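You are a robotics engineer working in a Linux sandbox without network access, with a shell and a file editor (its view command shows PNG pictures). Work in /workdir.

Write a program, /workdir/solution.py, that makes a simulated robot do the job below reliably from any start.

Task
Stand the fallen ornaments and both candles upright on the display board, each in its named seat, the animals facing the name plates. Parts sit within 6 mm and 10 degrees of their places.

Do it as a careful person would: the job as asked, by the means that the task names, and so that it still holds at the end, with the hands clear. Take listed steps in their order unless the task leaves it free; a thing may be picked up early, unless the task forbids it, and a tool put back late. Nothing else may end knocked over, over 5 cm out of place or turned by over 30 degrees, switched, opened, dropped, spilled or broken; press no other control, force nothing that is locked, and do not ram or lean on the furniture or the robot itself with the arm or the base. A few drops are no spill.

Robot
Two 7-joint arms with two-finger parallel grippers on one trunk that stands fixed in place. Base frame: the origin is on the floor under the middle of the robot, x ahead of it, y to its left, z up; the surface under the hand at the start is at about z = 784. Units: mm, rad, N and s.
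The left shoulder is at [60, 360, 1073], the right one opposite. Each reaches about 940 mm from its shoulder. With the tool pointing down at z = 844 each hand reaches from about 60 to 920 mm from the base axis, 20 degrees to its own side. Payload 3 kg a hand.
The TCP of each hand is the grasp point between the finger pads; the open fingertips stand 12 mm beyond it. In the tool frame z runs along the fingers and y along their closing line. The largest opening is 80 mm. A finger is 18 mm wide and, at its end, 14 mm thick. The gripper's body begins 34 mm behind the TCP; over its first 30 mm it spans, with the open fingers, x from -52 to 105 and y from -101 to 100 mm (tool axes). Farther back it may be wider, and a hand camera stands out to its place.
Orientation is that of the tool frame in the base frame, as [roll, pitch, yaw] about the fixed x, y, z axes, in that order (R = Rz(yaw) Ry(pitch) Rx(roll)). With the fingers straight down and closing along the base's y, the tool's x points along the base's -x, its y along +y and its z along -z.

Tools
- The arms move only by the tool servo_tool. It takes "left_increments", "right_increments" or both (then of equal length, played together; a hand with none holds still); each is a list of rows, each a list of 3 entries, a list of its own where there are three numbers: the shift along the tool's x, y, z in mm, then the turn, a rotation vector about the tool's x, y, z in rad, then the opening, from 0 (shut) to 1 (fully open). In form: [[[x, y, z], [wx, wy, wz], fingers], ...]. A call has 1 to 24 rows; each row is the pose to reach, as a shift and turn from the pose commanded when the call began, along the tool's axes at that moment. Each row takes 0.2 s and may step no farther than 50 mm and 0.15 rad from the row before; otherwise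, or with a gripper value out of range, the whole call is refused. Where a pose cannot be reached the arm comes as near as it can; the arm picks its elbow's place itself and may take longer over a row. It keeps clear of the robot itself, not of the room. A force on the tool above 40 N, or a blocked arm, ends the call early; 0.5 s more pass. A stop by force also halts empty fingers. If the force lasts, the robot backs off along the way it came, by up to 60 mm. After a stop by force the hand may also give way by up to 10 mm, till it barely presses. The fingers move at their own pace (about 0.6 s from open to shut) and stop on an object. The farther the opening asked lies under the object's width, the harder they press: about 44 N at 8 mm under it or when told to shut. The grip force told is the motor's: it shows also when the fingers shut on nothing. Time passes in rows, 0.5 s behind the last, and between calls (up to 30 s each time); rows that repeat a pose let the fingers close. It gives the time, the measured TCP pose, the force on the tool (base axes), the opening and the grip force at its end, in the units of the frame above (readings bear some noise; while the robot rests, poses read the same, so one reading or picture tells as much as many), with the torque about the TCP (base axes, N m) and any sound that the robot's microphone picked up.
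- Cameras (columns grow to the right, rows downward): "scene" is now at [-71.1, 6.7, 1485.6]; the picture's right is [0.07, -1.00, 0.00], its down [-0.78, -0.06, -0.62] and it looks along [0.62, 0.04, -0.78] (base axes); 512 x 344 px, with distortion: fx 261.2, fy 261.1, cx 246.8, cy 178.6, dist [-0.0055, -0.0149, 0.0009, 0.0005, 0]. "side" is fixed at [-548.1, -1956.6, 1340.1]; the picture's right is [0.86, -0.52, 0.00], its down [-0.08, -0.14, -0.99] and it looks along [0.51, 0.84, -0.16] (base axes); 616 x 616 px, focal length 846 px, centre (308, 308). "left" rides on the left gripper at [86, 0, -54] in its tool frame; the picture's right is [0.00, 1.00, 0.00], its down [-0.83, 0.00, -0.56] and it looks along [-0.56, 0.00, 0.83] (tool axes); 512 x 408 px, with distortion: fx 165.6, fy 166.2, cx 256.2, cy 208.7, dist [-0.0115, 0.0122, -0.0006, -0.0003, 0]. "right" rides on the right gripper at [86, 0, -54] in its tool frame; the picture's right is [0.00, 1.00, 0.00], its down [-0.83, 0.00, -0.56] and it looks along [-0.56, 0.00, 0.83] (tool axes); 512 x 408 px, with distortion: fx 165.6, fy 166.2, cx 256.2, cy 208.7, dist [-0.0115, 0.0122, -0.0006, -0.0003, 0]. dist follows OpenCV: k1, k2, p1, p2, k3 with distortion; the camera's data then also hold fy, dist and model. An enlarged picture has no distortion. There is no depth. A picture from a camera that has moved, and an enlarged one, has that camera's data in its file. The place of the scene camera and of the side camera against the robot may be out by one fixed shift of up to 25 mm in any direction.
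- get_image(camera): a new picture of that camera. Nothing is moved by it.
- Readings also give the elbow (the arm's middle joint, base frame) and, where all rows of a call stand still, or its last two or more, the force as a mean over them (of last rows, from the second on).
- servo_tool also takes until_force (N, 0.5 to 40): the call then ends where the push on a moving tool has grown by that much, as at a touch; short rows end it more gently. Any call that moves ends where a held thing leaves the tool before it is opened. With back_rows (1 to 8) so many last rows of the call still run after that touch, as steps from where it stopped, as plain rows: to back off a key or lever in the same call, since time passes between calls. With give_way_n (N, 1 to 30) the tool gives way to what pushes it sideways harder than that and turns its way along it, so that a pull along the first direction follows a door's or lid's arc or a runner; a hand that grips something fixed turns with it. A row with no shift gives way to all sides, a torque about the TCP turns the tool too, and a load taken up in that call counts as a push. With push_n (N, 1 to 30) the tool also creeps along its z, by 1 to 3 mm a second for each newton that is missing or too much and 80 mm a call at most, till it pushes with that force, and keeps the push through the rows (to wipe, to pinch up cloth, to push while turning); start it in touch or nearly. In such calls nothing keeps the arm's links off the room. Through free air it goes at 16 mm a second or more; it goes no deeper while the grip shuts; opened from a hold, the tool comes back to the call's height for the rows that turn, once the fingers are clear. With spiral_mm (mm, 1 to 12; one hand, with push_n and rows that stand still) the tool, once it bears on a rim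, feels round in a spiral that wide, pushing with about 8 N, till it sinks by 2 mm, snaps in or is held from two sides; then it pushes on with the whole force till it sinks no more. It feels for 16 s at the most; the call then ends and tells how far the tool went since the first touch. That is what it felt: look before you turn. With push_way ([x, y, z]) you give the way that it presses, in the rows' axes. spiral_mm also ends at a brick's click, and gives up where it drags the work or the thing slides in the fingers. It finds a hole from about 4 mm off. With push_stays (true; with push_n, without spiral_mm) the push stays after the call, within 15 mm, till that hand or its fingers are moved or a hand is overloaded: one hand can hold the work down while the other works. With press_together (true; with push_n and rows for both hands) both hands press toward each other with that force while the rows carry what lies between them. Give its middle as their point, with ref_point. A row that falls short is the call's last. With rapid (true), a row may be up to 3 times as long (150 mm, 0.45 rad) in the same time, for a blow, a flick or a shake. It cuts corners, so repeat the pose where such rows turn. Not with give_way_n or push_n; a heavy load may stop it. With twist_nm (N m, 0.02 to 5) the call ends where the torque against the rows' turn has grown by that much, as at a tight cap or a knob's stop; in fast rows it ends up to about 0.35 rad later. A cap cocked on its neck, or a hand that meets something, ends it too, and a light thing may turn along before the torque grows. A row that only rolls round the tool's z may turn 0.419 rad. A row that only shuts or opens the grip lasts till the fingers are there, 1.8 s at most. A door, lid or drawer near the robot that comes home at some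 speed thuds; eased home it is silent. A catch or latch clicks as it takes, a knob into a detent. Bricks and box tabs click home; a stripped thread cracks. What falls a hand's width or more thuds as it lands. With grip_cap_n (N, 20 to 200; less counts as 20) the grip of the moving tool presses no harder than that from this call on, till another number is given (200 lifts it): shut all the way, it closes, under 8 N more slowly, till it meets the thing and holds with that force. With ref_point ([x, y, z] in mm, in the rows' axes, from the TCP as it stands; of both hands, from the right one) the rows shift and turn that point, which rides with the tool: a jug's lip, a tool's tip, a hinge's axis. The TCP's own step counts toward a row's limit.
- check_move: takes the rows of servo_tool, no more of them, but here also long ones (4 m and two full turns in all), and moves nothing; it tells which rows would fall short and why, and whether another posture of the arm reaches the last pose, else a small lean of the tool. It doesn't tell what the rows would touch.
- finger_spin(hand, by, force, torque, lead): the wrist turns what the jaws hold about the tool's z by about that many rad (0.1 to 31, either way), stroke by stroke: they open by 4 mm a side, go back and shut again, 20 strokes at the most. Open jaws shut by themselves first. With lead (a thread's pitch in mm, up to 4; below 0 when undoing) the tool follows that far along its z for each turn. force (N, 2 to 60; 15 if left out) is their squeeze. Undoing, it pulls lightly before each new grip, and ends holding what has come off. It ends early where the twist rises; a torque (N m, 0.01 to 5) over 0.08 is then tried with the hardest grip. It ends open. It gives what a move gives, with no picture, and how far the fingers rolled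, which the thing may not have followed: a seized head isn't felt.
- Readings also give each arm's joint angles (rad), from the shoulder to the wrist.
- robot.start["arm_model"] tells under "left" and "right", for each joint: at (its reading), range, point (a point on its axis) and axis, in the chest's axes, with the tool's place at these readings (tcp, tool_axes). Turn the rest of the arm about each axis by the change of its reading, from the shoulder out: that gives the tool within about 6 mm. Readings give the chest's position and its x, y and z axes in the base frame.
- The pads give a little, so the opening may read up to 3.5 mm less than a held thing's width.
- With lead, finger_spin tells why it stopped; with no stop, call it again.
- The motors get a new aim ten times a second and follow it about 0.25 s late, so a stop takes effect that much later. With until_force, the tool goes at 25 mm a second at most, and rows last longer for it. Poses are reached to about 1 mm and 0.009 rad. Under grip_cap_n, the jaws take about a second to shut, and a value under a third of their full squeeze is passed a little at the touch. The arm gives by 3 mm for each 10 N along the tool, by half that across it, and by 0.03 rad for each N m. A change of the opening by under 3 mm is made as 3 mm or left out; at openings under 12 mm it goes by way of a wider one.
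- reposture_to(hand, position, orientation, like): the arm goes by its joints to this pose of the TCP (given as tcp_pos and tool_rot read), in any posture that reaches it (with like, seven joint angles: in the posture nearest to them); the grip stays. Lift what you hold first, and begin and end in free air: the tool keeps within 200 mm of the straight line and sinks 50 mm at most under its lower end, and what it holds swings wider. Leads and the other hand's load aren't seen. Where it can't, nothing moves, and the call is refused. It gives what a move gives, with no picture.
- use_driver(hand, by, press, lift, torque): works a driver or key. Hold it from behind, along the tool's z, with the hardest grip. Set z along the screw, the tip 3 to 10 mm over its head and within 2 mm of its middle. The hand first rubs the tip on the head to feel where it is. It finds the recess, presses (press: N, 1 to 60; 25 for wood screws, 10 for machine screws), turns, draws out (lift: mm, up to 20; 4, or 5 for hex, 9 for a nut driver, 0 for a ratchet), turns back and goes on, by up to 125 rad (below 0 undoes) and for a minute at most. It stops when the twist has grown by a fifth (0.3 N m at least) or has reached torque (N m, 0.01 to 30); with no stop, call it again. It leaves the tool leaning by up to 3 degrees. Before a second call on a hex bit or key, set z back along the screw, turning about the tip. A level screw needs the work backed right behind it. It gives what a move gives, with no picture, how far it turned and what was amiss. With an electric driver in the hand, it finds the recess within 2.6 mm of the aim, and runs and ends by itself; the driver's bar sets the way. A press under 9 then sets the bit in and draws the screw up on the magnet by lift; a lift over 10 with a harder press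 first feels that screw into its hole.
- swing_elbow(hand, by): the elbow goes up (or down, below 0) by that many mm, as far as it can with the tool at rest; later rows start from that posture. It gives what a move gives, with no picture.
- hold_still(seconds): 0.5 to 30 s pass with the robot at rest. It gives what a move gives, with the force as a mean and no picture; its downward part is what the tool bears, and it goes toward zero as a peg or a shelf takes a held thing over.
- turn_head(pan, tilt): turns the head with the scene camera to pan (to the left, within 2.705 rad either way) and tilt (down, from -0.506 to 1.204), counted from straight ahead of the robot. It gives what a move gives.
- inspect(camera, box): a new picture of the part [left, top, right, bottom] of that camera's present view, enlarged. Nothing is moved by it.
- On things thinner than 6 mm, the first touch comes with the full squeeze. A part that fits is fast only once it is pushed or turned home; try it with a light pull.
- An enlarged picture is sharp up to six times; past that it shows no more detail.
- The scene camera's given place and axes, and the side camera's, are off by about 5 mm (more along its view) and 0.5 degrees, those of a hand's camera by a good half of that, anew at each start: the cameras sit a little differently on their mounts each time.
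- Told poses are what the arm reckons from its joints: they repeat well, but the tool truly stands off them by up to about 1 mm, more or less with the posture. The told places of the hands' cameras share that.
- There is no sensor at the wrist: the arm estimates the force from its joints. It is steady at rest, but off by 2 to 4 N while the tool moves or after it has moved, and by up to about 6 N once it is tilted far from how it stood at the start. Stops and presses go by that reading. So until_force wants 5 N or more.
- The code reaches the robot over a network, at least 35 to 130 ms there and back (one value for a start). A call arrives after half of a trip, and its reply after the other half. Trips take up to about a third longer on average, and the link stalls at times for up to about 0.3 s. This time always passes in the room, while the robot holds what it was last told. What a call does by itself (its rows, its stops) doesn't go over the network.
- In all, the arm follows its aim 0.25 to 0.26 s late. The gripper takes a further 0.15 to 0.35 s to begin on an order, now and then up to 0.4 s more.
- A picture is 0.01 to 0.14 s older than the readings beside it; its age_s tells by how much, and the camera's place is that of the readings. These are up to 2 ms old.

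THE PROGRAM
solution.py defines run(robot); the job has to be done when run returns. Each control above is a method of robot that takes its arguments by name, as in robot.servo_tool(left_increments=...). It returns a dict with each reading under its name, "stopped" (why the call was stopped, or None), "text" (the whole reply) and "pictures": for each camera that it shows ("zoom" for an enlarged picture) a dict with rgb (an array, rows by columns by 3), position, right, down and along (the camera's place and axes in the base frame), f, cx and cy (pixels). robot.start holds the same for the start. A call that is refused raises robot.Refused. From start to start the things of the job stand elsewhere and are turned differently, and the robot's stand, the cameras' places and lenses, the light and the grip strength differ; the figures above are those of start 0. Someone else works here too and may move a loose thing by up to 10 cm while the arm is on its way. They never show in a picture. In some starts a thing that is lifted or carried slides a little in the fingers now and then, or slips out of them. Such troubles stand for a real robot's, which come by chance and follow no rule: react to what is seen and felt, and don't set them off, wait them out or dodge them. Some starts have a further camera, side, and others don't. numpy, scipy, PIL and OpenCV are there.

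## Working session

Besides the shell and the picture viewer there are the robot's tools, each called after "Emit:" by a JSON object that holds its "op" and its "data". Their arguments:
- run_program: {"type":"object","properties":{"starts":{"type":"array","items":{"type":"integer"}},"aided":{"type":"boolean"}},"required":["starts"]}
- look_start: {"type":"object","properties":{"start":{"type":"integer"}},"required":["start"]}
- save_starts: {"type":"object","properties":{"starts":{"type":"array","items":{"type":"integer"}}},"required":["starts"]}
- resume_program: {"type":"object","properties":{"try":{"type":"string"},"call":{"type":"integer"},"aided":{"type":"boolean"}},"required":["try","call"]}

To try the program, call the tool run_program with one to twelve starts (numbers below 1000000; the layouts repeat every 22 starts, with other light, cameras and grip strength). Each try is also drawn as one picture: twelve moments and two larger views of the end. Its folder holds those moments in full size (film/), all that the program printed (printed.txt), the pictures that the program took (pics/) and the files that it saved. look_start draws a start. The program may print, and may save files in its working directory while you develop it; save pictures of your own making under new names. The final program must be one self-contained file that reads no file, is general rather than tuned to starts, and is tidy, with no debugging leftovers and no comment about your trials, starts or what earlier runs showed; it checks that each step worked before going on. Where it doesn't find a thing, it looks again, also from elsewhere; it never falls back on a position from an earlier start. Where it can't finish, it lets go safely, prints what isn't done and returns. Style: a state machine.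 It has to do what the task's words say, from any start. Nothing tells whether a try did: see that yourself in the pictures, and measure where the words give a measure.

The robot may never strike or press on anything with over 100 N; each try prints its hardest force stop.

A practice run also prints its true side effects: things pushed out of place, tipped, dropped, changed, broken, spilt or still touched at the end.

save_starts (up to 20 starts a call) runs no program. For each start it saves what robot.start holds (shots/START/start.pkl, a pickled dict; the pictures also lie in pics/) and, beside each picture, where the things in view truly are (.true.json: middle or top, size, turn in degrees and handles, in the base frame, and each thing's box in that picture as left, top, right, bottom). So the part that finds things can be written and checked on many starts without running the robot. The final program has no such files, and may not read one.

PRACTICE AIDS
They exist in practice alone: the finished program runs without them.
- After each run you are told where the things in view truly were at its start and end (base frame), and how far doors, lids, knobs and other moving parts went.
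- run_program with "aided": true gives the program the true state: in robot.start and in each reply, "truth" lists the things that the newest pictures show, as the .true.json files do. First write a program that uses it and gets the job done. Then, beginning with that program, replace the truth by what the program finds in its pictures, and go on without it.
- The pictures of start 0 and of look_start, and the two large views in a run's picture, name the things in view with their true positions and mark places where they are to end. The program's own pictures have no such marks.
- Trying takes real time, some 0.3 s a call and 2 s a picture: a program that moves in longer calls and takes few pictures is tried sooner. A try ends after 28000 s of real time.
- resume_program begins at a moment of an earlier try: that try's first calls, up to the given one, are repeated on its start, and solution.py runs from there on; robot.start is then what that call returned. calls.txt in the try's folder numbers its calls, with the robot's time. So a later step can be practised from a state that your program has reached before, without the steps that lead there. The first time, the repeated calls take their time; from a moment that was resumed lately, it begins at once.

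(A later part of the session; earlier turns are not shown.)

```bash
cd /workdir && PYTHONPATH=tools python3 - <<'EOF'
from sub import *
between('src/64_survey.py','''    if met < 0.5:
        board = match_board''','''    if met < 0.6 or not departs(board, cell.board, 2.5''','''    if met > 0.5 and not departs(board, cell.board, 3, 0.5):
        return True
    matched = match_board(view, cell.board, 110, range(-20, 21, 2), 4, screens)[0]
    views = close_views(view.camera, matched)
    guesses = [cell.board, board, calibrate(matched, views, SLIDING_PLAY, FIXED, screens)[0]]
    board, met = max((calibrate(guess, views, SLIDING_PLAY, FIXED, screens) for guess in guesses), key=lambda one: one[1])
''')
sub('dev/trace.py','''_pg=passing_gap
''','''_hop=Hand.hop
def hop(s,a,b,tool=None):
    try: r=_hop(s,a,b,tool)
    except Trouble as e:
        if not getattr(e,'told',0):
            e.told=1; o=s.cell.obstacles(s); g=lambda q:s.gap(np.array([q]),o,s.width,s.load_balls())[0].round()
            log('      HOPFAIL',s.name,a,b,s.joints,g(a),g(b),g(s.joints),'other',s.other.joints)
        raise
    if not r: log('      hop astray',s.name,b,s.joints)
    return r
Hand.hop=hop
_bs=board_stays
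def board_stays(cell,view):
    b=cell.board; r=_bs(cell,view)
    if not r: log('   BOARD MOVED',six(inverse(b)@cell.board))
    return r
''')
sub('dev/trace.py',"if len(views)>1 or m<0.7:","if len(views)>1 or (bp is SLIDING_PLAY and m<.55):")
sub('dev/trace.py',"    if len(views)==1 and m>0.6: REC[views[0].number]['anchor']=board@inverse(b)\n","")
sub('dev/trace.py',"_si=sits_in",'''_an=anchored
def anchored(camera,view,shape,frame):
    e=view.told; v=_an(camera,view,shape,frame); REC[v.number]['anchor']=v.told@inverse(e); return v
_si=sits_in''')
EOF
tools/build.sh dev/record.py dev/trace.py; (tools/run.sh /tmp/play.py 0 1 2 3 >/tmp/o1 2>&1 & tools/run.sh /tmp/play.py 8 13 > /tmp/o2 2>&1; wait); tail -3 /tmp/o1
```

```text
2459 /workdir/solution.py
    self.axes = np.hstack([frame[:3, :3] for frame, _, _ in self.boxes])
                           ~~~~~^^^^^^^^
TypeError: 'NoneType' object is not subscriptable
```

```bash
cd /workdir && sed -i 's/c.board=pose(None,(518,by,801))/c.board=c.room=pose(None,(518,by,801))/' /tmp/play.py; cp /tmp/play.py dev/play.py; cp /tmp/potfit.py /tmp/pv.py /tmp/full.py dev/; (tools/run.sh /tmp/play.py 0 1 2 >/tmp/o1 2>&1 & tools/run.sh /tmp/play.py 8 13 > /tmp/o2 2>&1; wait); cat /tmp/o1 /tmp/o2 | cut -c1-150
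```

```text
start 0 freshener False
   flowers r shift c1.4 at[-9. 0. 70.] dir[0.9 0. 0.5] lean120/36 w72 [-15. -50. 0.] on1.2 0.8s
   panda r pass c8.9 at[15. 14. 28.] dir[-0.2 1. 0.2] lean100/9 w53 -> at[-13. 0. 20.] dir[ 0.3 0. -0.9] gap8 pc1.3 c2.1 on0.6 4.9s
   rhino r pass c9.3 at[16. 12. 30.] dir[-0.2 0.9 0.3] lean110/9 w56 -> at[-14. 0. 22.] dir[ 0.3 0. -0.9] gap9 pc1.1 c2.0 on0.8 5.0s
   lion l pass c11.0 at[-17. 6. 22.] dir[ 0.2 1. -0.2] lean80/11 w50 -> at[19. 0. 23.] dir[-0.3 0. -0.9] gap5 pc2.3 c1.9 on1.0 3.8s
   spray l stand c4.7 at[ 0. 12. 73.] dir[ 0. 1. -0.] lean90/3 w35 on0.7 1.3s
   spray l seat c3.3 at[ 0. 8. 63.] dir[ 0. 0.6 -0.8] lean40/40 w35 on1.1 0.4s
   -- candle ('seat', 'stand', 'pass')
   candle r seat c1.3 at[ 0. 2. 28.] dir[ 0. 0.2 -1. ] lean10/10 w50 on0.5 2.3s
   -- candle ('seat', 'stand', 'pass')
   tiger r pass c11.8 at[ 4. -8. 37.] dir[-0.3 -0.9 0. ] lean90/26 w28 -> at[-18. -0. 24.] dir[ 0.2 0. -1. ] gap3 pc1.5 c4.6 on2.3 4.1s
   -- candle ('seat', 'stand', 'pass')
   -- flowers ('shift',)
   -- candle ('lay',)
   candle l shift c5.7 at[-3. 7. 36.] dir[-0.3 0.8 0.6] lean124/42 w68 [-15. -60. 0.] on1.2 1.7s
   candle r pass c8.2 at[ 0. 7. 37.] dir[0. 0.8 0.6] lean130/42 w50 -> at[ 0. 0. 34.] dir[ 0. 0. -1.] gap9 pc0.4 c1.8 on0.2 15.5s
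   flowers l pass c17.4 at[-9. 0. 40.] dir[0.9 0. 0.5] lean120/36 w63 -> at[ 7. -0. 52.] dir[-1. 0. -0.2] gap16 pc2.7 c10.0 on3.1 7.7s
undone []
start 1 freshener False
   panda r pass c9.3 at[-15. 10. 26.] dir[0.2 1. 0.2] lean100/11 w52 -> at[15. 0. 20.] dir[-0.3 0. -0.9] gap10 pc1.1 c2.1 on0.7 2.3s
   -- rhino ('seat', 'stand', 'pass')
   lion l pass c10.9 at[-17. 6. 22.] dir[ 0.2 1. -0.2] lean80/11 w50 -> at[19. 0. 23.] dir[-0.3 0. -0.9] gap5 pc2.3 c2.0 on1.1 2.0s
   -- rhino ('seat', 'stand', 'pass')
   spray l stand c4.7 at[ 0. 12. 73.] dir[ 0. 1. -0.] lean90/3 w35 on0.6 1.1s
   -- rhino ('seat', 'stand', 'pass')
   spray l seat c3.3 at[ 0. 8. 63.] dir[ 0. 0.6 -0.8] lean40/40 w35 on1.1 0.5s
   -- rhino ('seat', 'stand', 'pass')
   -- candle ('seat', 'stand', 'pass')
   candle l seat c1.3 at[ 0. 2. 28.] dir[ 0. 0.2 -1. ] lean10/9 w50 on0.5 2.3s
   -- rhino ('seat', 'stand', 'pass')
   candle l pass c8.8 at[ 0. 7. 37.] dir[0. 0.8 0.6] lean130/42 w50 -> at[ 0. 0. 34.] dir[ 0. 0. -1.] gap9 pc0.4 c1.9 on0.2 1.9s
   -- rhino ('seat', 'stand', 'pass')
   -- tiger ('seat', 'stand', 'pass')
   flowers r shift c1.6 at[-9. 0. 70.] dir[0.9 0. 0.5] lean120/36 w72 [-15. -30. 0.] on1.2 0.8s
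   rhino r pass c10.0 at[16. 12. 30.] dir[-0.2 0.9 0.3] lean110/9 w56 -> at[-14. 0. 22.] dir[ 0.3 0. -0.9] gap9 pc1.1 c3.3 on1.5 2.6s
   tiger l pass c11.7 at[-0. -8. 37.] dir[-0.5 -0.9 0. ] lean90/36 w28 -> at[-16. -0. 24.] dir[ 0.3 0. -0.9] gap6 pc1.9 c2.1 on0.6 2.6s
   flowers l pass c13.1 at[-7. 0. 46.] dir[1. 0. 0.2] lean100/16 w66 -> at[ 7. -0. 62.] dir[-1. 0. -0.2] gap17 pc2.7 c4.6 on2.7 2.3s
undone []
start 2 freshener False
   panda r pass c9.3 at[-15. 10. 26.] dir[0.2 1. 0.2] lean100/11 w52 -> at[15. 0. 20.] dir[-0.3 0. -0.9] gap10 pc1.1 c2.1 on0.7 2.2s
   -- rhino ('seat', 'stand', 'pass')
   lion l pass c10.8 at[-17. 6. 22.] dir[ 0.2 1. -0.2] lean80/11 w50 -> at[19. 0. 23.] dir[-0.3 0. -0.9] gap5 pc2.3 c2.0 on1.1 1.6s
   -- rhino ('seat', 'stand', 'pass')
   spray l stand c4.7 at[ 0. 12. 73.] dir[ 0. 1. -0.] lean90/3 w35 on0.6 1.0s
   -- rhino ('seat', 'stand', 'pass')
   spray l seat c3.3 at[ 0. 8. 63.] dir[ 0. 0.6 -0.8] lean40/40 w35 on1.1 0.5s
   -- rhino ('seat', 'stand', 'pass')
   candle l pass c8.3 at[ 0. 7. 37.] dir[0. 0.8 0.6] lean130/42 w50 -> at[ 0. 0. 34.] dir[ 0. 0. -1.] gap9 pc0.4 c1.5 on0.2 2.1s
   -- rhino ('seat', 'stand', 'pass')
   candle l seat c1.3 at[ 0. 2. 28.] dir[ 0. 0.2 -1. ] lean10/8 w50 on0.6 1.9s
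   -- rhino ('seat', 'stand', 'pass')
   -- tiger ('seat', 'stand', 'pass')
   flowers r shift c1.6 at[-9. 0. 70.] dir[0.9 0. 0.5] lean120/36 w72 [-15. -40. 0.] on1.2 0.7s
   rhino r pass c10.0 at[16. 12. 30.] dir[-0.2 0.9 0.3] lean110/9 w56 -> at[-14. 0. 22.] dir[ 0.3 0. -0.9] gap9 pc1.1 c3.3 on1.5 2.4s
   tiger l pass c11.7 at[-0. -8. 37.] dir[-0.5 -0.9 0. ] lean90/36 w28 -> at[-16. -0. 24.] dir[ 0.3 0. -0.9] gap6 pc1.9 c2.1 on0.6 1.6s
   flowers l pass c11.8 at[-8. 0. 58.] dir[0.9 0. 0.3] lean110/26 w69 -> at[ 7. -0. 62.] dir[-1. 0. -0.2] gap14 pc2.7 c4.6 on2.7 2.3s
undone []
start 8 freshener False
   flowers l shift c1.4 at[-9. 0. 70.] dir[0.9 0. 0.5] lean120/36 w72 [-15. -50. 0.] on1.2 0.7s
   panda r pass c9.3 at[-15. 10. 26.] dir[0.2 1. 0.2] lean100/11 w52 -> at[15. 0. 20.] dir[-0.3 0. -0.9] gap10 pc1.1 c2.1 on0.7 5.1s
   rhino r pass c9.3 at[16. 12. 30.] dir[-0.2 0.9 0.3] lean110/9 w56 -> at[-14. 0. 22.] dir[ 0.3 0. -0.9] gap9 pc1.1 c1.9 on0.7 4.9s
   lion l pass c11.9 at[-16. 6. 22.] dir[ 0.3 0.9 -0.2] lean81/20 w50 -> at[-3. 0. 29.] dir[-0.3 0. -0.9] gap6 pc2.9 c2.2 on1.0 6.9s
   spray l stand c4.7 at[ 0. 12. 73.] dir[ 0. 1. -0.] lean90/3 w35 on0.7 1.4s
   spray l seat c3.3 at[ 0. 8. 63.] dir[ 0. 0.6 -0.8] lean40/40 w35 on1.1 0.4s
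   candle l pass c7.9 at[ 0. 8. 36.] dir[0. 0.9 0.5] lean120/32 w50 -> at[ 0. 0. 34.] dir[ 0. 0. -1.] gap5 pc1.3 c1.6 on0.2 16.1s
   candle l seat c1.5 at[ 0. 2. 28.] dir[ 0. 0.2 -1. ] lean10/9 w50 on0.5 1.6s
   tiger l pass c14.3 at[28. -5. 29.] dir[-0.5 -0.9 0. ] lean90/36 w58 -> at[-4. -0. 24.] dir[ 0.2 0. -1. ] gap9 pc0.7 c1.5 on0.2 3.6s
   flowers l pass c9.9 at[-9. 0. 70.] dir[0.9 0. 0.5] lean120/36 w72 -> at[ 7. -0. 62.] dir[-1. 0. -0.2] gap11 pc2.7 c4.7 on2.7 2.6s
undone []
start 13 freshener True
   panda r pass c8.9 at[15. 14. 28.] dir[-0.2 1. 0.2] lean100/9 w53 -> at[-13. 0. 20.] dir[ 0.3 0. -0.9] gap8 pc1.3 c2.1 on0.6 2.0s
   rhino r pass c9.3 at[16. 12. 30.] dir[-0.2 0.9 0.3] lean110/9 w56 -> at[-14. 0. 22.] dir[ 0.3 0. -0.9] gap9 pc1.1 c2.1 on0.8 2.0s
   lion l pass c11.3 at[-16. 6. 22.] dir[ 0.3 0.9 -0.2] lean81/20 w50 -> at[19. 0. 23.] dir[-0.3 0. -0.9] gap8 pc1.4 c1.9 on0.9 2.6s
   spray l stand c4.8 at[ 0. 12. 73.] dir[ 0. 1. -0.] lean90/3 w35 on0.8 1.3s
   spray l seat c3.3 at[ 0. 8. 63.] dir[ 0. 0.6 -0.8] lean40/40 w35 on1.1 0.4s
   candle l pass c7.9 at[ 0. 7. 37.] dir[0. 0.8 0.6] lean130/42 w50 -> at[ 0. 0. 34.] dir[ 0. 0. -1.] gap9 pc0.4 c1.8 on0.2 3.4s
   candle r seat c1.4 at[ 0. 2. 28.] dir[ 0. 0.2 -1. ] lean10/10 w50 on0.7 1.8s
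   -- tiger ('seat', 'stand', 'pass')
   flowers r shift c1.3 at[-9. 0. 70.] dir[0.9 0. 0.5] lean120/36 w72 [-15. -30. 0.] on1.1 1.2s
   -- tiger ('seat', 'stand', 'pass')
   flowers r shift c1.7 at[-9. 0. 70.] dir[0.9 0. 0.5] lean120/36 w72 [ -5. -30. 0.] on1.7 0.8s
   -- tiger ('seat', 'stand', 'pass')
   -- flowers ('shift',)
   tiger r lay c18.0 at[ 5. -9. 37.] dir[-0.2 -1. 0. ] lean90/16 w28 on1.2 2.4s
   tiger l pass c7.8 at[ 31. -12. 29.] dir[-0. -1. 0.] lean90/6 w58 -> at[-18. -0. 24.] dir[ 0.2 0. -1. ] gap9 pc1.0 c2.2 on0.2 3.7s
   -- flowers ('seat', 'stand', 'pass')
   flowers r lay c15.5 at[-9. 0. 70.] dir[0.9 0. 0.5] lean120/36 w72 on1.0 1.9s
   flowers l pass c11.2 at[-9. 0. 70.] dir[0.9 0. 0.5] lean120/36 w72 -> at[ 7. -0. 62.] dir[-1. 0. -0.2] gap11 pc2.7 c8.1 on2.6 2.5s
undone []
```

Emit:
{"op": "run_program", "data": {"starts": [1,8,13,2,3,4,5,6], "aided": true}}

```text
start 1: the program ran to its end; ended at 1064 s after 692 calls; force stops 0; side effects: none; picture: runs/029_start1/film.png
truly, at the start (base frame, mm): room spray bottle middle [673.0, 214.0, 806.0], turned -86.0 degrees; toy panda middle [670.0, 99.0, 807.0], turned -3.0 degrees; toy rhino middle [668.0, -19.0, 809.0], turned -172.0 degrees; gold candle middle [840.0, 207.0, 809.0], turned -89.0 degrees; gold candle middle [813.0, 97.0, 815.0], turned -61.0 degrees; toy lion middle [673.0, 326.0, 803.0], turned 5.0 degrees; toy tiger middle [852.0, -15.0, 801.0], turned 171.0 degrees; artificial flower pot middle [763.0, -225.0, 877.0], turned -104.0 degrees; display board middle [518.0, 65.0, 792.0], turned -90.0 degrees; lighter trigger middle [472.0, 893.0, 794.0], slid to -0.0 (shut 0.0, open 7.0); gas lighter middle [475.0, 862.0, 794.0], turned -90.0 degrees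; candle snuffer middle [537.0, 708.0, 802.0], turned -88.0 degrees; top desk drawer middle [389.0, 816.0, 647.0], slid to 0.0 (shut 0.0, open 360.0); flat tray middle [671.0, 153.0, 788.0], turned -91.0 degrees
truly, at the end (base frame, mm): room spray bottle middle [529.0, 354.0, 849.0], turned -1.0 degrees; toy panda middle [516.0, 272.0, 823.0], turned 179.0 degrees; toy rhino middle [517.0, 189.0, 823.0], turned 179.0 degrees; gold candle middle [528.0, 25.0, 826.0], turned 99.0 degrees; gold candle middle [529.0, 106.0, 826.0], turned -51.0 degrees; toy lion middle [522.0, -58.0, 826.0], turned 180.0 degrees; toy tiger middle [521.0, -134.0, 825.0], turned 180.0 degrees; artificial flower pot middle [489.0, -182.0, 958.0], turned 179.0 degrees
truly, parts that move: lighter trigger slides from 0 (shut) to 7 (open) mm: -0 at the start, -0 to -0 on the way, -0 at the end; top desk drawer slides from 0 (shut) to 360 (open) mm: 0 at the start, 0 to 0 on the way, 0 at the end; air freshener lid turns from 0 (shut) to 92 (open) degrees: -0 at the start, -0 to -0 on the way, -0 at the end; air freshener lid catch slides from 0 (shut) to 4 (open) mm: -0 at the start, -0 to -0 on the way, -0 at the end; socket switch turns from -6 (shut) to 6 (open) degrees: -6 at the start, -6 to -6 on the way, -6 at the end; air freshener switch slides from 0 (shut) to 14 (open) mm: 0 at the start, 0 to 0 on the way, 0 at the end; small spray bottle trigger turns from 0 (shut) to 20 (open) degrees: -0 at the start, -0 to -0 on the way, -0 at the end
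the panda stands in its seat
the lion stands in its seat
the spray stands in its seat
the candle stands in its seat
pick: the candle is not where it was
pass_on: the candle slipped out of the left hand
the candle stands in its seat
the rhino stands in its seat
the tiger stands in its seat
the flowers stands in its seat
All things stand in their seats.

start 8: the program ran to its end; ended at 1333 s after 950 calls; force stops 0; side effects: none; picture: runs/029_start8/film.png
truly, at the start (base frame, mm): room spray bottle middle [673.0, 205.0, 806.0], turned -86.0 degrees; toy panda middle [670.0, 90.0, 807.0], turned -3.0 degrees; toy rhino middle [668.0, -28.0, 809.0], turned -172.0 degrees; gold candle middle [800.0, 203.0, 809.0], turned -98.0 degrees; gold candle middle [798.0, 73.0, 815.0], turned -65.0 degrees; toy lion middle [672.0, 317.0, 803.0], turned 5.0 degrees; toy tiger middle [870.0, -36.0, 801.0], turned 157.0 degrees; artificial flower pot middle [763.0, -225.0, 877.0], turned -104.0 degrees; lighter trigger middle [472.0, 893.0, 794.0], slid to -0.0 (shut 0.0, open 7.0); candle snuffer middle [537.0, 708.0, 802.0], turned -88.0 degrees; gas lighter middle [475.0, 862.0, 794.0], turned -90.0 degrees; display board middle [518.0, 65.0, 792.0], turned -90.0 degrees
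truly, at the end (base frame, mm): room spray bottle middle [529.0, 354.0, 849.0], turned -6.0 degrees; toy panda middle [516.0, 272.0, 823.0], turned 180.0 degrees; toy rhino middle [517.0, 188.0, 823.0], turned -180.0 degrees; gold candle middle [529.0, 23.0, 826.0], turned 6.0 degrees; gold candle middle [529.0, 107.0, 826.0], turned -55.0 degrees; toy lion middle [522.0, -58.0, 826.0], turned -179.0 degrees; toy tiger middle [520.0, -134.0, 825.0], turned 180.0 degrees; artificial flower pot middle [489.0, -182.0, 958.0], turned 179.0 degrees
truly, parts that move: lighter trigger slides from 0 (shut) to 7 (open) mm: -0 at the start, -0 to -0 on the way, -0 at the end; small spray bottle trigger turns from 0 (shut) to 20 (open) degrees: -0 at the start, -0 to -0 on the way, -0 at the end; air freshener lid turns from 0 (shut) to 92 (open) degrees: -0 at the start, -0 to -0 on the way, -0 at the end; socket switch turns from -6 (shut) to 6 (open) degrees: -6 at the start, -6 to -6 on the way, -6 at the end
the panda stands in its seat
the lion stands in its seat
verify: the spray does not stand in its seat
the spray stands in its seat
the candle stands in its seat
the candle stands in its seat
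the rhino stands in its seat
the tiger stands in its seat
the flowers stands in its seat
All things stand in their seats.

start 13: the program ran to its end; ended at 1485 s after 1002 calls; force stops 0; side effects: none; picture: runs/029_start13/film.png
truly, at the start (base frame, mm): room spray bottle middle [676.0, 73.0, 806.0], turned -84.0 degrees; toy panda middle [676.0, -42.0, 807.0], turned -1.0 degrees; toy rhino middle [677.0, -159.0, 809.0], turned -171.0 degrees; gold candle middle [825.0, 90.0, 809.0], turned -53.0 degrees; gold candle middle [797.0, -65.0, 815.0], turned -86.0 degrees; toy lion middle [673.0, 185.0, 803.0], turned 6.0 degrees; toy tiger middle [852.0, -157.0, 801.0], turned 168.0 degrees; artificial flower pot middle [763.0, -375.0, 877.0], turned -104.0 degrees; flat tray middle [675.0, 12.0, 788.0], turned -89.0 degrees; air freshener lid catch middle [889.0, 217.0, 992.0], slid to -0.0 (shut 0.0, open 4.0); display board middle [518.0, -85.0, 792.0], turned -90.0 degrees; spray button middle [906.0, 220.0, 996.0], slid to -0.0 (shut 0.0, open 2.0); air freshener lid middle [879.0, 216.0, 892.0], turned to -0.0 degrees (shut 0.0, open 92.0); air freshener middle [899.0, 219.0, 890.0], turned -80.0 degrees; refill can middle [903.0, 218.0, 867.0], turned -74.0 degrees; socket switch middle [941.0, -97.0, 854.0], turned to -6.0 degrees (shut -6.0, open 6.0)
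truly, at the end (base frame, mm): room spray bottle middle [530.0, 204.0, 849.0], turned -1.0 degrees; toy panda middle [516.0, 121.0, 823.0], turned 180.0 degrees; toy rhino middle [517.0, 39.0, 823.0], turned 180.0 degrees; gold candle middle [530.0, -131.0, 829.0], turned 10.0 degrees; gold candle middle [529.0, -46.0, 826.0], turned -66.0 degrees; toy lion middle [572.0, -159.0, 816.0], turned -92.0 degrees; toy tiger middle [522.0, -235.0, 818.0], turned -172.0 degrees; artificial flower pot middle [622.0, -155.0, 875.0], turned -142.0 degrees; candle snuffer middle [537.0, 558.0, 802.0], turned -88.0 degrees
truly, parts that move: air freshener lid catch slides from 0 (shut) to 4 (open) mm: -0 at the start, -0 to -0 on the way, -0 at the end; spray button slides from 0 (shut) to 2 (open) mm: -0 at the start, -0 to -0 on the way, -0 at the end; air freshener lid turns from 0 (shut) to 92 (open) degrees: -0 at the start, -0 to -0 on the way, -0 at the end; socket switch turns from -6 (shut) to 6 (open) degrees: -6 at the start, -6 to -6 on the way, -6 at the end; air freshener switch slides from 0 (shut) to 14 (open) mm: 0 at the start, 0 to 0 on the way, 0 at the end
the panda stands in its seat
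the rhino stands in its seat
the lion stands in its seat
the spray stands in its seat
the candle stands in its seat
the candle stands in its seat
lift: the tiger slipped out of the right hand
the tiger stands in its seat
lift: the flowers slipped out of the right hand
place: stopped (right hand): the arm was blocked; the commanded pose is now the measured one
abandon: there was no way on for the flowers
pick: the flowers is not where it was
choose: the right hand did not arrive
choose: the right hand did not arrive
choose: the candle is not where it was
choose: the lion is not where it was
Not done: lion, candle, tiger, flowers

start 2: the program ran to its end; ended at 1230 s after 790 calls; force stops 0; side effects: none; picture: runs/029_start2/film.png
truly, at the start (base frame, mm): room spray bottle middle [681.0, 213.0, 806.0], turned -84.0 degrees; toy panda middle [680.0, 98.0, 807.0], turned -1.0 degrees; toy rhino middle [681.0, -20.0, 809.0], turned -171.0 degrees; gold candle middle [822.0, 230.0, 809.0], turned -84.0 degrees; gold candle middle [816.0, 81.0, 815.0], turned -113.0 degrees; toy lion middle [678.0, 325.0, 803.0], turned 6.0 degrees; toy tiger middle [851.0, -22.0, 801.0], turned 164.0 degrees; artificial flower pot middle [763.0, -225.0, 877.0], turned -104.0 degrees; lighter trigger middle [472.0, 893.0, 794.0], slid to -0.0 (shut 0.0, open 7.0); display board middle [518.0, 65.0, 792.0], turned -90.0 degrees; candle snuffer middle [537.0, 708.0, 802.0], turned -88.0 degrees; gas lighter middle [475.0, 862.0, 794.0], turned -90.0 degrees
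truly, at the end (base frame, mm): room spray bottle middle [529.0, 355.0, 849.0], turned 175.0 degrees; toy panda middle [516.0, 272.0, 823.0], turned 180.0 degrees; toy rhino middle [516.0, 189.0, 823.0], turned 180.0 degrees; gold candle middle [527.0, 106.0, 826.0], turned -54.0 degrees; gold candle middle [528.0, 24.0, 826.0], turned 18.0 degrees; toy lion middle [522.0, -59.0, 826.0], turned 180.0 degrees; toy tiger middle [521.0, -135.0, 825.0], turned -179.0 degrees; artificial flower pot middle [488.0, -182.0, 958.0], turned 180.0 degrees
truly, parts that move: lighter trigger slides from 0 (shut) to 7 (open) mm: -0 at the start, -0 to -0 on the way, -0 at the end; air freshener lid catch slides from 0 (shut) to 4 (open) mm: -0 at the start, -0 to -0 on the way, -0 at the end; air freshener lid turns from 0 (shut) to 92 (open) degrees: -0 at the start, -0 to -0 on the way, -0 at the end; small spray bottle trigger turns from 0 (shut) to 20 (open) degrees: -0 at the start, -0 to -0 on the way, -0 at the end; air freshener switch slides from 0 (shut) to 14 (open) mm: 0 at the start, 0 to 0 on the way, 0 at the end; socket switch turns from -6 (shut) to 6 (open) degrees: -6 at the start, -6 to -6 on the way, -6 at the end
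the panda stands in its seat
the lion stands in its seat
place: the spray slipped out of the left hand
choose: the spray is not where it was
place: stopped (left hand): the held thing left the tool; the commanded pose is now the measured one
place: the spray slipped out of the left hand
place: the spray slipped out of the left hand
the spray stands in its seat
place: the candle slipped out of the left hand
solution.py:2215: UserWarning: Gimbal lock detected. Setting third angle to zero since it is not possible to uniquely determine all angles.
  state = state()
the candle stands in its seat
the candle stands in its seat
the rhino stands in its seat
pass_on: the tiger slipped out of the right hand
the tiger stands in its seat
the flowers stands in its seat
All things stand in their seats.

start 3: the program ran to its end; ended at 934 s after 639 calls; force stops 0; side effects: none; picture: runs/029_start3/film.png
truly, at the start (base frame, mm): room spray bottle middle [679.0, 190.0, 806.0], turned -85.0 degrees; toy panda middle [677.0, 75.0, 807.0], turned -2.0 degrees; toy rhino middle [677.0, -43.0, 809.0], turned -171.0 degrees; gold candle middle [833.0, 207.0, 809.0], turned -86.0 degrees; gold candle middle [809.0, 63.0, 815.0], turned -107.0 degrees; toy lion middle [677.0, 302.0, 803.0], turned 6.0 degrees; toy tiger middle [852.0, -46.0, 801.0], turned 165.0 degrees; artificial flower pot middle [763.0, -225.0, 877.0], turned -104.0 degrees; display board middle [518.0, 65.0, 792.0], turned -90.0 degrees; lighter trigger middle [472.0, 893.0, 794.0], slid to -0.0 (shut 0.0, open 7.0); candle snuffer middle [537.0, 709.0, 802.0], turned -88.0 degrees; gas lighter middle [475.0, 863.0, 794.0], turned -90.0 degrees
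truly, at the end (base frame, mm): room spray bottle middle [528.0, 353.0, 849.0], turned -3.0 degrees; toy panda middle [514.0, 272.0, 823.0], turned 180.0 degrees; toy rhino middle [516.0, 189.0, 823.0], turned 180.0 degrees; gold candle middle [530.0, 23.0, 826.0], turned -64.0 degrees; gold candle middle [529.0, 106.0, 826.0], turned -97.0 degrees; toy lion middle [522.0, -58.0, 826.0], turned 180.0 degrees; toy tiger middle [521.0, -135.0, 825.0], turned -180.0 degrees; artificial flower pot middle [488.0, -182.0, 958.0], turned 180.0 degrees
truly, parts that move: lighter trigger slides from 0 (shut) to 7 (open) mm: -0 at the start, -0 to -0 on the way, -0 at the end; air freshener lid turns from 0 (shut) to 92 (open) degrees: -0 at the start, -0 to -0 on the way, -0 at the end; air freshener lid catch slides from 0 (shut) to 4 (open) mm: -0 at the start, -0 to -0 on the way, -0 at the end; spray button slides from 0 (shut) to 2 (open) mm: -0 at the start, -0 to -0 on the way, -0 at the end; socket switch turns from -6 (shut) to 6 (open) degrees: -6 at the start, -6 to -6 on the way, -6 at the end; small spray bottle trigger turns from 0 (shut) to 20 (open) degrees: -0 at the start, -0 to -0 on the way, -0 at the end; air freshener switch slides from 0 (shut) to 14 (open) mm: 0 at the start, 0 to 0 on the way, 0 at the end
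the panda stands in its seat
the rhino stands in its seat
the lion stands in its seat
the spray stands in its seat
the candle stands in its seat
the tiger stands in its seat
the candle stands in its seat
the flowers stands in its seat
All things stand in their seats.

start 4: the program ran to its end; ended at 998 s after 663 calls; force stops 0; side effects: none; picture: runs/029_start4/film.png
truly, at the start (base frame, mm): room spray bottle middle [675.0, 187.0, 806.0], turned -84.0 degrees; toy panda middle [675.0, 72.0, 807.0], turned -1.0 degrees; toy rhino middle [677.0, -45.0, 809.0], turned -170.0 degrees; gold candle middle [823.0, 206.0, 809.0], turned -110.0 degrees; gold candle middle [830.0, 116.0, 815.0], turned -69.0 degrees; toy lion middle [671.0, 299.0, 803.0], turned 7.0 degrees; toy tiger middle [862.0, -24.0, 801.0], turned 156.0 degrees; artificial flower pot middle [763.0, -225.0, 877.0], turned -104.0 degrees; display board middle [518.0, 65.0, 792.0], turned -90.0 degrees; flat tray middle [674.0, 126.0, 788.0], turned -89.0 degrees; lighter trigger middle [472.0, 893.0, 794.0], slid to -0.0 (shut 0.0, open 7.0); candle snuffer middle [537.0, 708.0, 802.0], turned -88.0 degrees; gas lighter middle [475.0, 862.0, 794.0], turned -90.0 degrees
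truly, at the end (base frame, mm): room spray bottle middle [529.0, 355.0, 849.0], turned -4.0 degrees; toy panda middle [516.0, 272.0, 823.0], turned -180.0 degrees; toy rhino middle [517.0, 189.0, 823.0], turned -180.0 degrees; gold candle middle [529.0, 22.0, 826.0], turned 66.0 degrees; gold candle middle [528.0, 106.0, 826.0], turned 94.0 degrees; toy lion middle [522.0, -58.0, 826.0], turned 180.0 degrees; toy tiger middle [521.0, -136.0, 825.0], turned -180.0 degrees; artificial flower pot middle [489.0, -182.0, 958.0], turned 180.0 degrees
truly, parts that move: lighter trigger slides from 0 (shut) to 7 (open) mm: -0 at the start, -0 to -0 on the way, -0 at the end; air freshener lid turns from 0 (shut) to 92 (open) degrees: -0 at the start, -0 to -0 on the way, -0 at the end; socket switch turns from -6 (shut) to 6 (open) degrees: -6 at the start, -6 to -6 on the way, -6 at the end; small spray bottle trigger turns from 0 (shut) to 20 (open) degrees: -0 at the start, -0 to -0 on the way, -0 at the end; spray button slides from 0 (shut) to 2 (open) mm: -0 at the start, -0 to -0 on the way, -0 at the end
the panda stands in its seat
the lion stands in its seat
the spray stands in its seat
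the candle stands in its seat
the candle stands in its seat
the rhino stands in its seat
the tiger stands in its seat
the flowers stands in its seat
All things stand in their seats.

start 5: the program ran to its end; ended at 980 s after 658 calls; force stops 0; side effects: none; picture: runs/029_start5/film.png
truly, at the start (base frame, mm): room spray bottle middle [677.0, 185.0, 806.0], turned -84.0 degrees; toy panda middle [677.0, 70.0, 807.0], turned -1.0 degrees; toy rhino middle [678.0, -48.0, 809.0], turned -171.0 degrees; gold candle middle [841.0, 238.0, 809.0], turned -116.0 degrees; gold candle middle [798.0, 65.0, 815.0], turned -94.0 degrees; toy lion middle [674.0, 297.0, 803.0], turned 6.0 degrees; toy tiger middle [869.0, -29.0, 801.0], turned 165.0 degrees; artificial flower pot middle [763.0, -225.0, 877.0], turned -104.0 degrees; lighter trigger middle [472.0, 893.0, 794.0], slid to -0.0 (shut 0.0, open 7.0); candle snuffer middle [537.0, 708.0, 802.0], turned -88.0 degrees; gas lighter middle [475.0, 862.0, 794.0], turned -90.0 degrees; display board middle [518.0, 65.0, 792.0], turned -90.0 degrees
truly, at the end (base frame, mm): room spray bottle middle [529.0, 355.0, 849.0], turned -1.0 degrees; toy panda middle [515.0, 271.0, 823.0], turned -180.0 degrees; toy rhino middle [517.0, 189.0, 823.0], turned 180.0 degrees; gold candle middle [529.0, 22.0, 826.0], turned -174.0 degrees; gold candle middle [529.0, 106.0, 826.0], turned -34.0 degrees; toy lion middle [522.0, -58.0, 826.0], turned 180.0 degrees; toy tiger middle [521.0, -136.0, 825.0], turned 180.0 degrees; artificial flower pot middle [489.0, -182.0, 958.0], turned 179.0 degrees
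truly, parts that move: lighter trigger slides from 0 (shut) to 7 (open) mm: -0 at the start, -0 to -0 on the way, -0 at the end; air freshener lid turns from 0 (shut) to 92 (open) degrees: -0 at the start, -0 to -0 on the way, -0 at the end; socket switch turns from -6 (shut) to 6 (open) degrees: -6 at the start, -6 to -6 on the way, -6 at the end; small spray bottle trigger turns from 0 (shut) to 20 (open) degrees: -0 at the start, -0 to -0 on the way, -0 at the end; air freshener lid catch slides from 0 (shut) to 4 (open) mm: -0 at the start, -0 to -0 on the way, -0 at the end; spray button slides from 0 (shut) to 2 (open) mm: -0 at the start, -0 to -0 on the way, -0 at the end
the panda stands in its seat
the lion stands in its seat
pick: the spray is not where it was
the spray stands in its seat
the candle stands in its seat
the rhino stands in its seat
the tiger stands in its seat
the candle stands in its seat
the flowers stands in its seat
All things stand in their seats.

start 6: the program ran to its end; ended at 1093 s after 779 calls; force stops 0; side effects: none; picture: runs/029_start6/film.png
truly, at the start (base frame, mm): room spray bottle middle [674.0, 191.0, 806.0], turned -85.0 degrees; toy panda middle [672.0, 75.0, 807.0], turned -2.0 degrees; toy rhino middle [671.0, -42.0, 809.0], turned -172.0 degrees; gold candle middle [824.0, 162.0, 809.0], turned -88.0 degrees; gold candle middle [812.0, 79.0, 815.0], turned -52.0 degrees; toy lion middle [672.0, 303.0, 803.0], turned 6.0 degrees; toy tiger middle [855.0, -24.0, 801.0], turned 174.0 degrees; artificial flower pot middle [763.0, -225.0, 877.0], turned -104.0 degrees; lighter trigger middle [472.0, 893.0, 794.0], slid to -0.0 (shut 0.0, open 7.0); display board middle [518.0, 65.0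, 792.0], turned -90.0 degrees; candle snuffer middle [537.0, 709.0, 802.0], turned -88.0 degrees; gas lighter middle [475.0, 863.0, 794.0], turned -90.0 degrees; top desk drawer middle [389.0, 816.0, 647.0], slid to 0.0 (shut 0.0, open 360.0); flat tray middle [672.0, 130.0, 788.0], turned -90.0 degrees
truly, at the end (base frame, mm): room spray bottle middle [528.0, 354.0, 849.0], turned -3.0 degrees; toy panda middle [515.0, 272.0, 823.0], turned -180.0 degrees; toy rhino middle [516.0, 188.0, 823.0], turned 180.0 degrees; gold candle middle [528.0, 24.0, 826.0], turned 67.0 degrees; gold candle middle [529.0, 106.0, 826.0], turned -53.0 degrees; toy lion middle [522.0, -59.0, 826.0], turned 180.0 degrees; toy tiger middle [521.0, -135.0, 825.0], turned -180.0 degrees; artificial flower pot middle [489.0, -182.0, 958.0], turned 179.0 degrees
truly, parts that move: lighter trigger slides from 0 (shut) to 7 (open) mm: -0 at the start, -0 to -0 on the way, -0 at the end; top desk drawer slides from 0 (shut) to 360 (open) mm: 0 at the start, 0 to 0 on the way, 0 at the end; air freshener lid catch slides from 0 (shut) to 4 (open) mm: -0 at the start, -0 to -0 on the way, -0 at the end; air freshener lid turns from 0 (shut) to 92 (open) degrees: -0 at the start, -0 to -0 on the way, -0 at the end; spray button slides from 0 (shut) to 2 (open) mm: -0 at the start, -0 to -0 on the way, -0 at the end; socket switch turns from -6 (shut) to 6 (open) degrees: -6 at the start, -6 to -6 on the way, -6 at the end
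the panda stands in its seat
the lion stands in its seat
verify: the spray does not stand in its seat
the candle stands in its seat
verify: the candle does not stand in its seat
verify: the candle does not stand in its seat
the candle stands in its seat
the rhino stands in its seat
the tiger stands in its seat
the flowers stands in its seat
All things stand in their seats.
```

```bash
cd /workdir; grep -n "tiger\|flowers" runs/029_start13/log.txt | head -1; awk '/^choose tiger|^choose flowers/{f=1} f' runs/029_start13/log.txt | grep -v "board \[" | cut -c1-215 | sed -n 1,175p | tail -n +45
```

```text
5:   panda [678. -42. 807.]; rhino [ 681. -161.  807.]; lion [679. 187. 801.]; spray [681.  75. 803.]; candle [827.  92. 810.]; candle [799. -65. 817.]; tiger [ 854. -158.  803.]; flowers [ 660. -308.  818.]
```

```bash
cd /workdir && wc -l runs/029_start13/log.txt; grep -n "TROUBLE\|HOPFAIL\|astray\|SOUND\|BOARD" runs/029_start13/log.txt | cut -c1-250
```

```text
448 runs/029_start13/log.txt
118:   BOARD MOVED [ 4.67 -0.62  0.   -0.   -0.   -0.97]
141:   BOARD MOVED [-4.5   0.62 -0.   -0.   -0.    0.96]
255:   TROUBLE the tiger slipped out of the right hand
321:   TROUBLE the flowers slipped out of the right hand
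349:      hop astray left [-0.11 -1.58  0.18  2.56  0.07  2.08 -0.18] [ 0.45 -1.5   0.1   2.56 -0.05  2.08  0.32]
350:      hop astray left [-0.11 -1.58  0.18  2.56  0.07  2.08 -0.18] [ 0.45 -1.5   0.1   2.56 -0.05  2.08  0.32]
351:      hop astray left [-0.11 -1.58  0.18  2.56  0.07  2.08 -0.18] [ 0.45 -1.5   0.1   2.56 -0.05  2.08  0.32]
371:      HOPFAIL right [ 0.3   0.76 -0.06  1.58 -0.69  2.24 -0.07] [-0.02  1.01 -0.01  1.14 -0.04  2.38 -0.04] [ 0.05  0.99 -0.01  1.2  -0.2   2.37 -0.1 ] -51.0 -75.0 -67.0 other [-0.2  -1.01 -0.02  2.85 -0.02  1.3  -0.21]
372:   TROUBLE stopped (right hand): the arm was blocked; the commanded pose is now the measured one
404:   TROUBLE there was no way on for the flowers
417:   TROUBLE the flowers is not where it was
422:      HOPFAIL right [-0.02 -0.55 -0.01  2.63 -0.01  1.06 -1.07] [ 0.16 -0.09  0.    2.41  0.    0.81 -1.93] [ 0.18 -0.1  -0.02  2.39  0.04  0.85 -1.96] 145.0 65.0 72.0 other [-0.2  -1.   -0.03  2.85 -0.02  1.29 -0.21]
423:   TROUBLE the right hand did not arrive
428:      HOPFAIL right [ 0.12 -0.44  0.02  2.49 -0.02  1.09 -1.77] [ 0.43  0.12  0.07  2.13 -0.01  0.89 -3.33] [ 0.4   0.1   0.11  2.13 -0.04  0.88 -3.3 ] 186.0 55.0 63.0 other [-0.2  -1.   -0.02  2.85 -0.02  1.29 -0.21]
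429:   TROUBLE the right hand did not arrive
434:   TROUBLE the candle is not where it was
439:   TROUBLE the lion is not where it was
```

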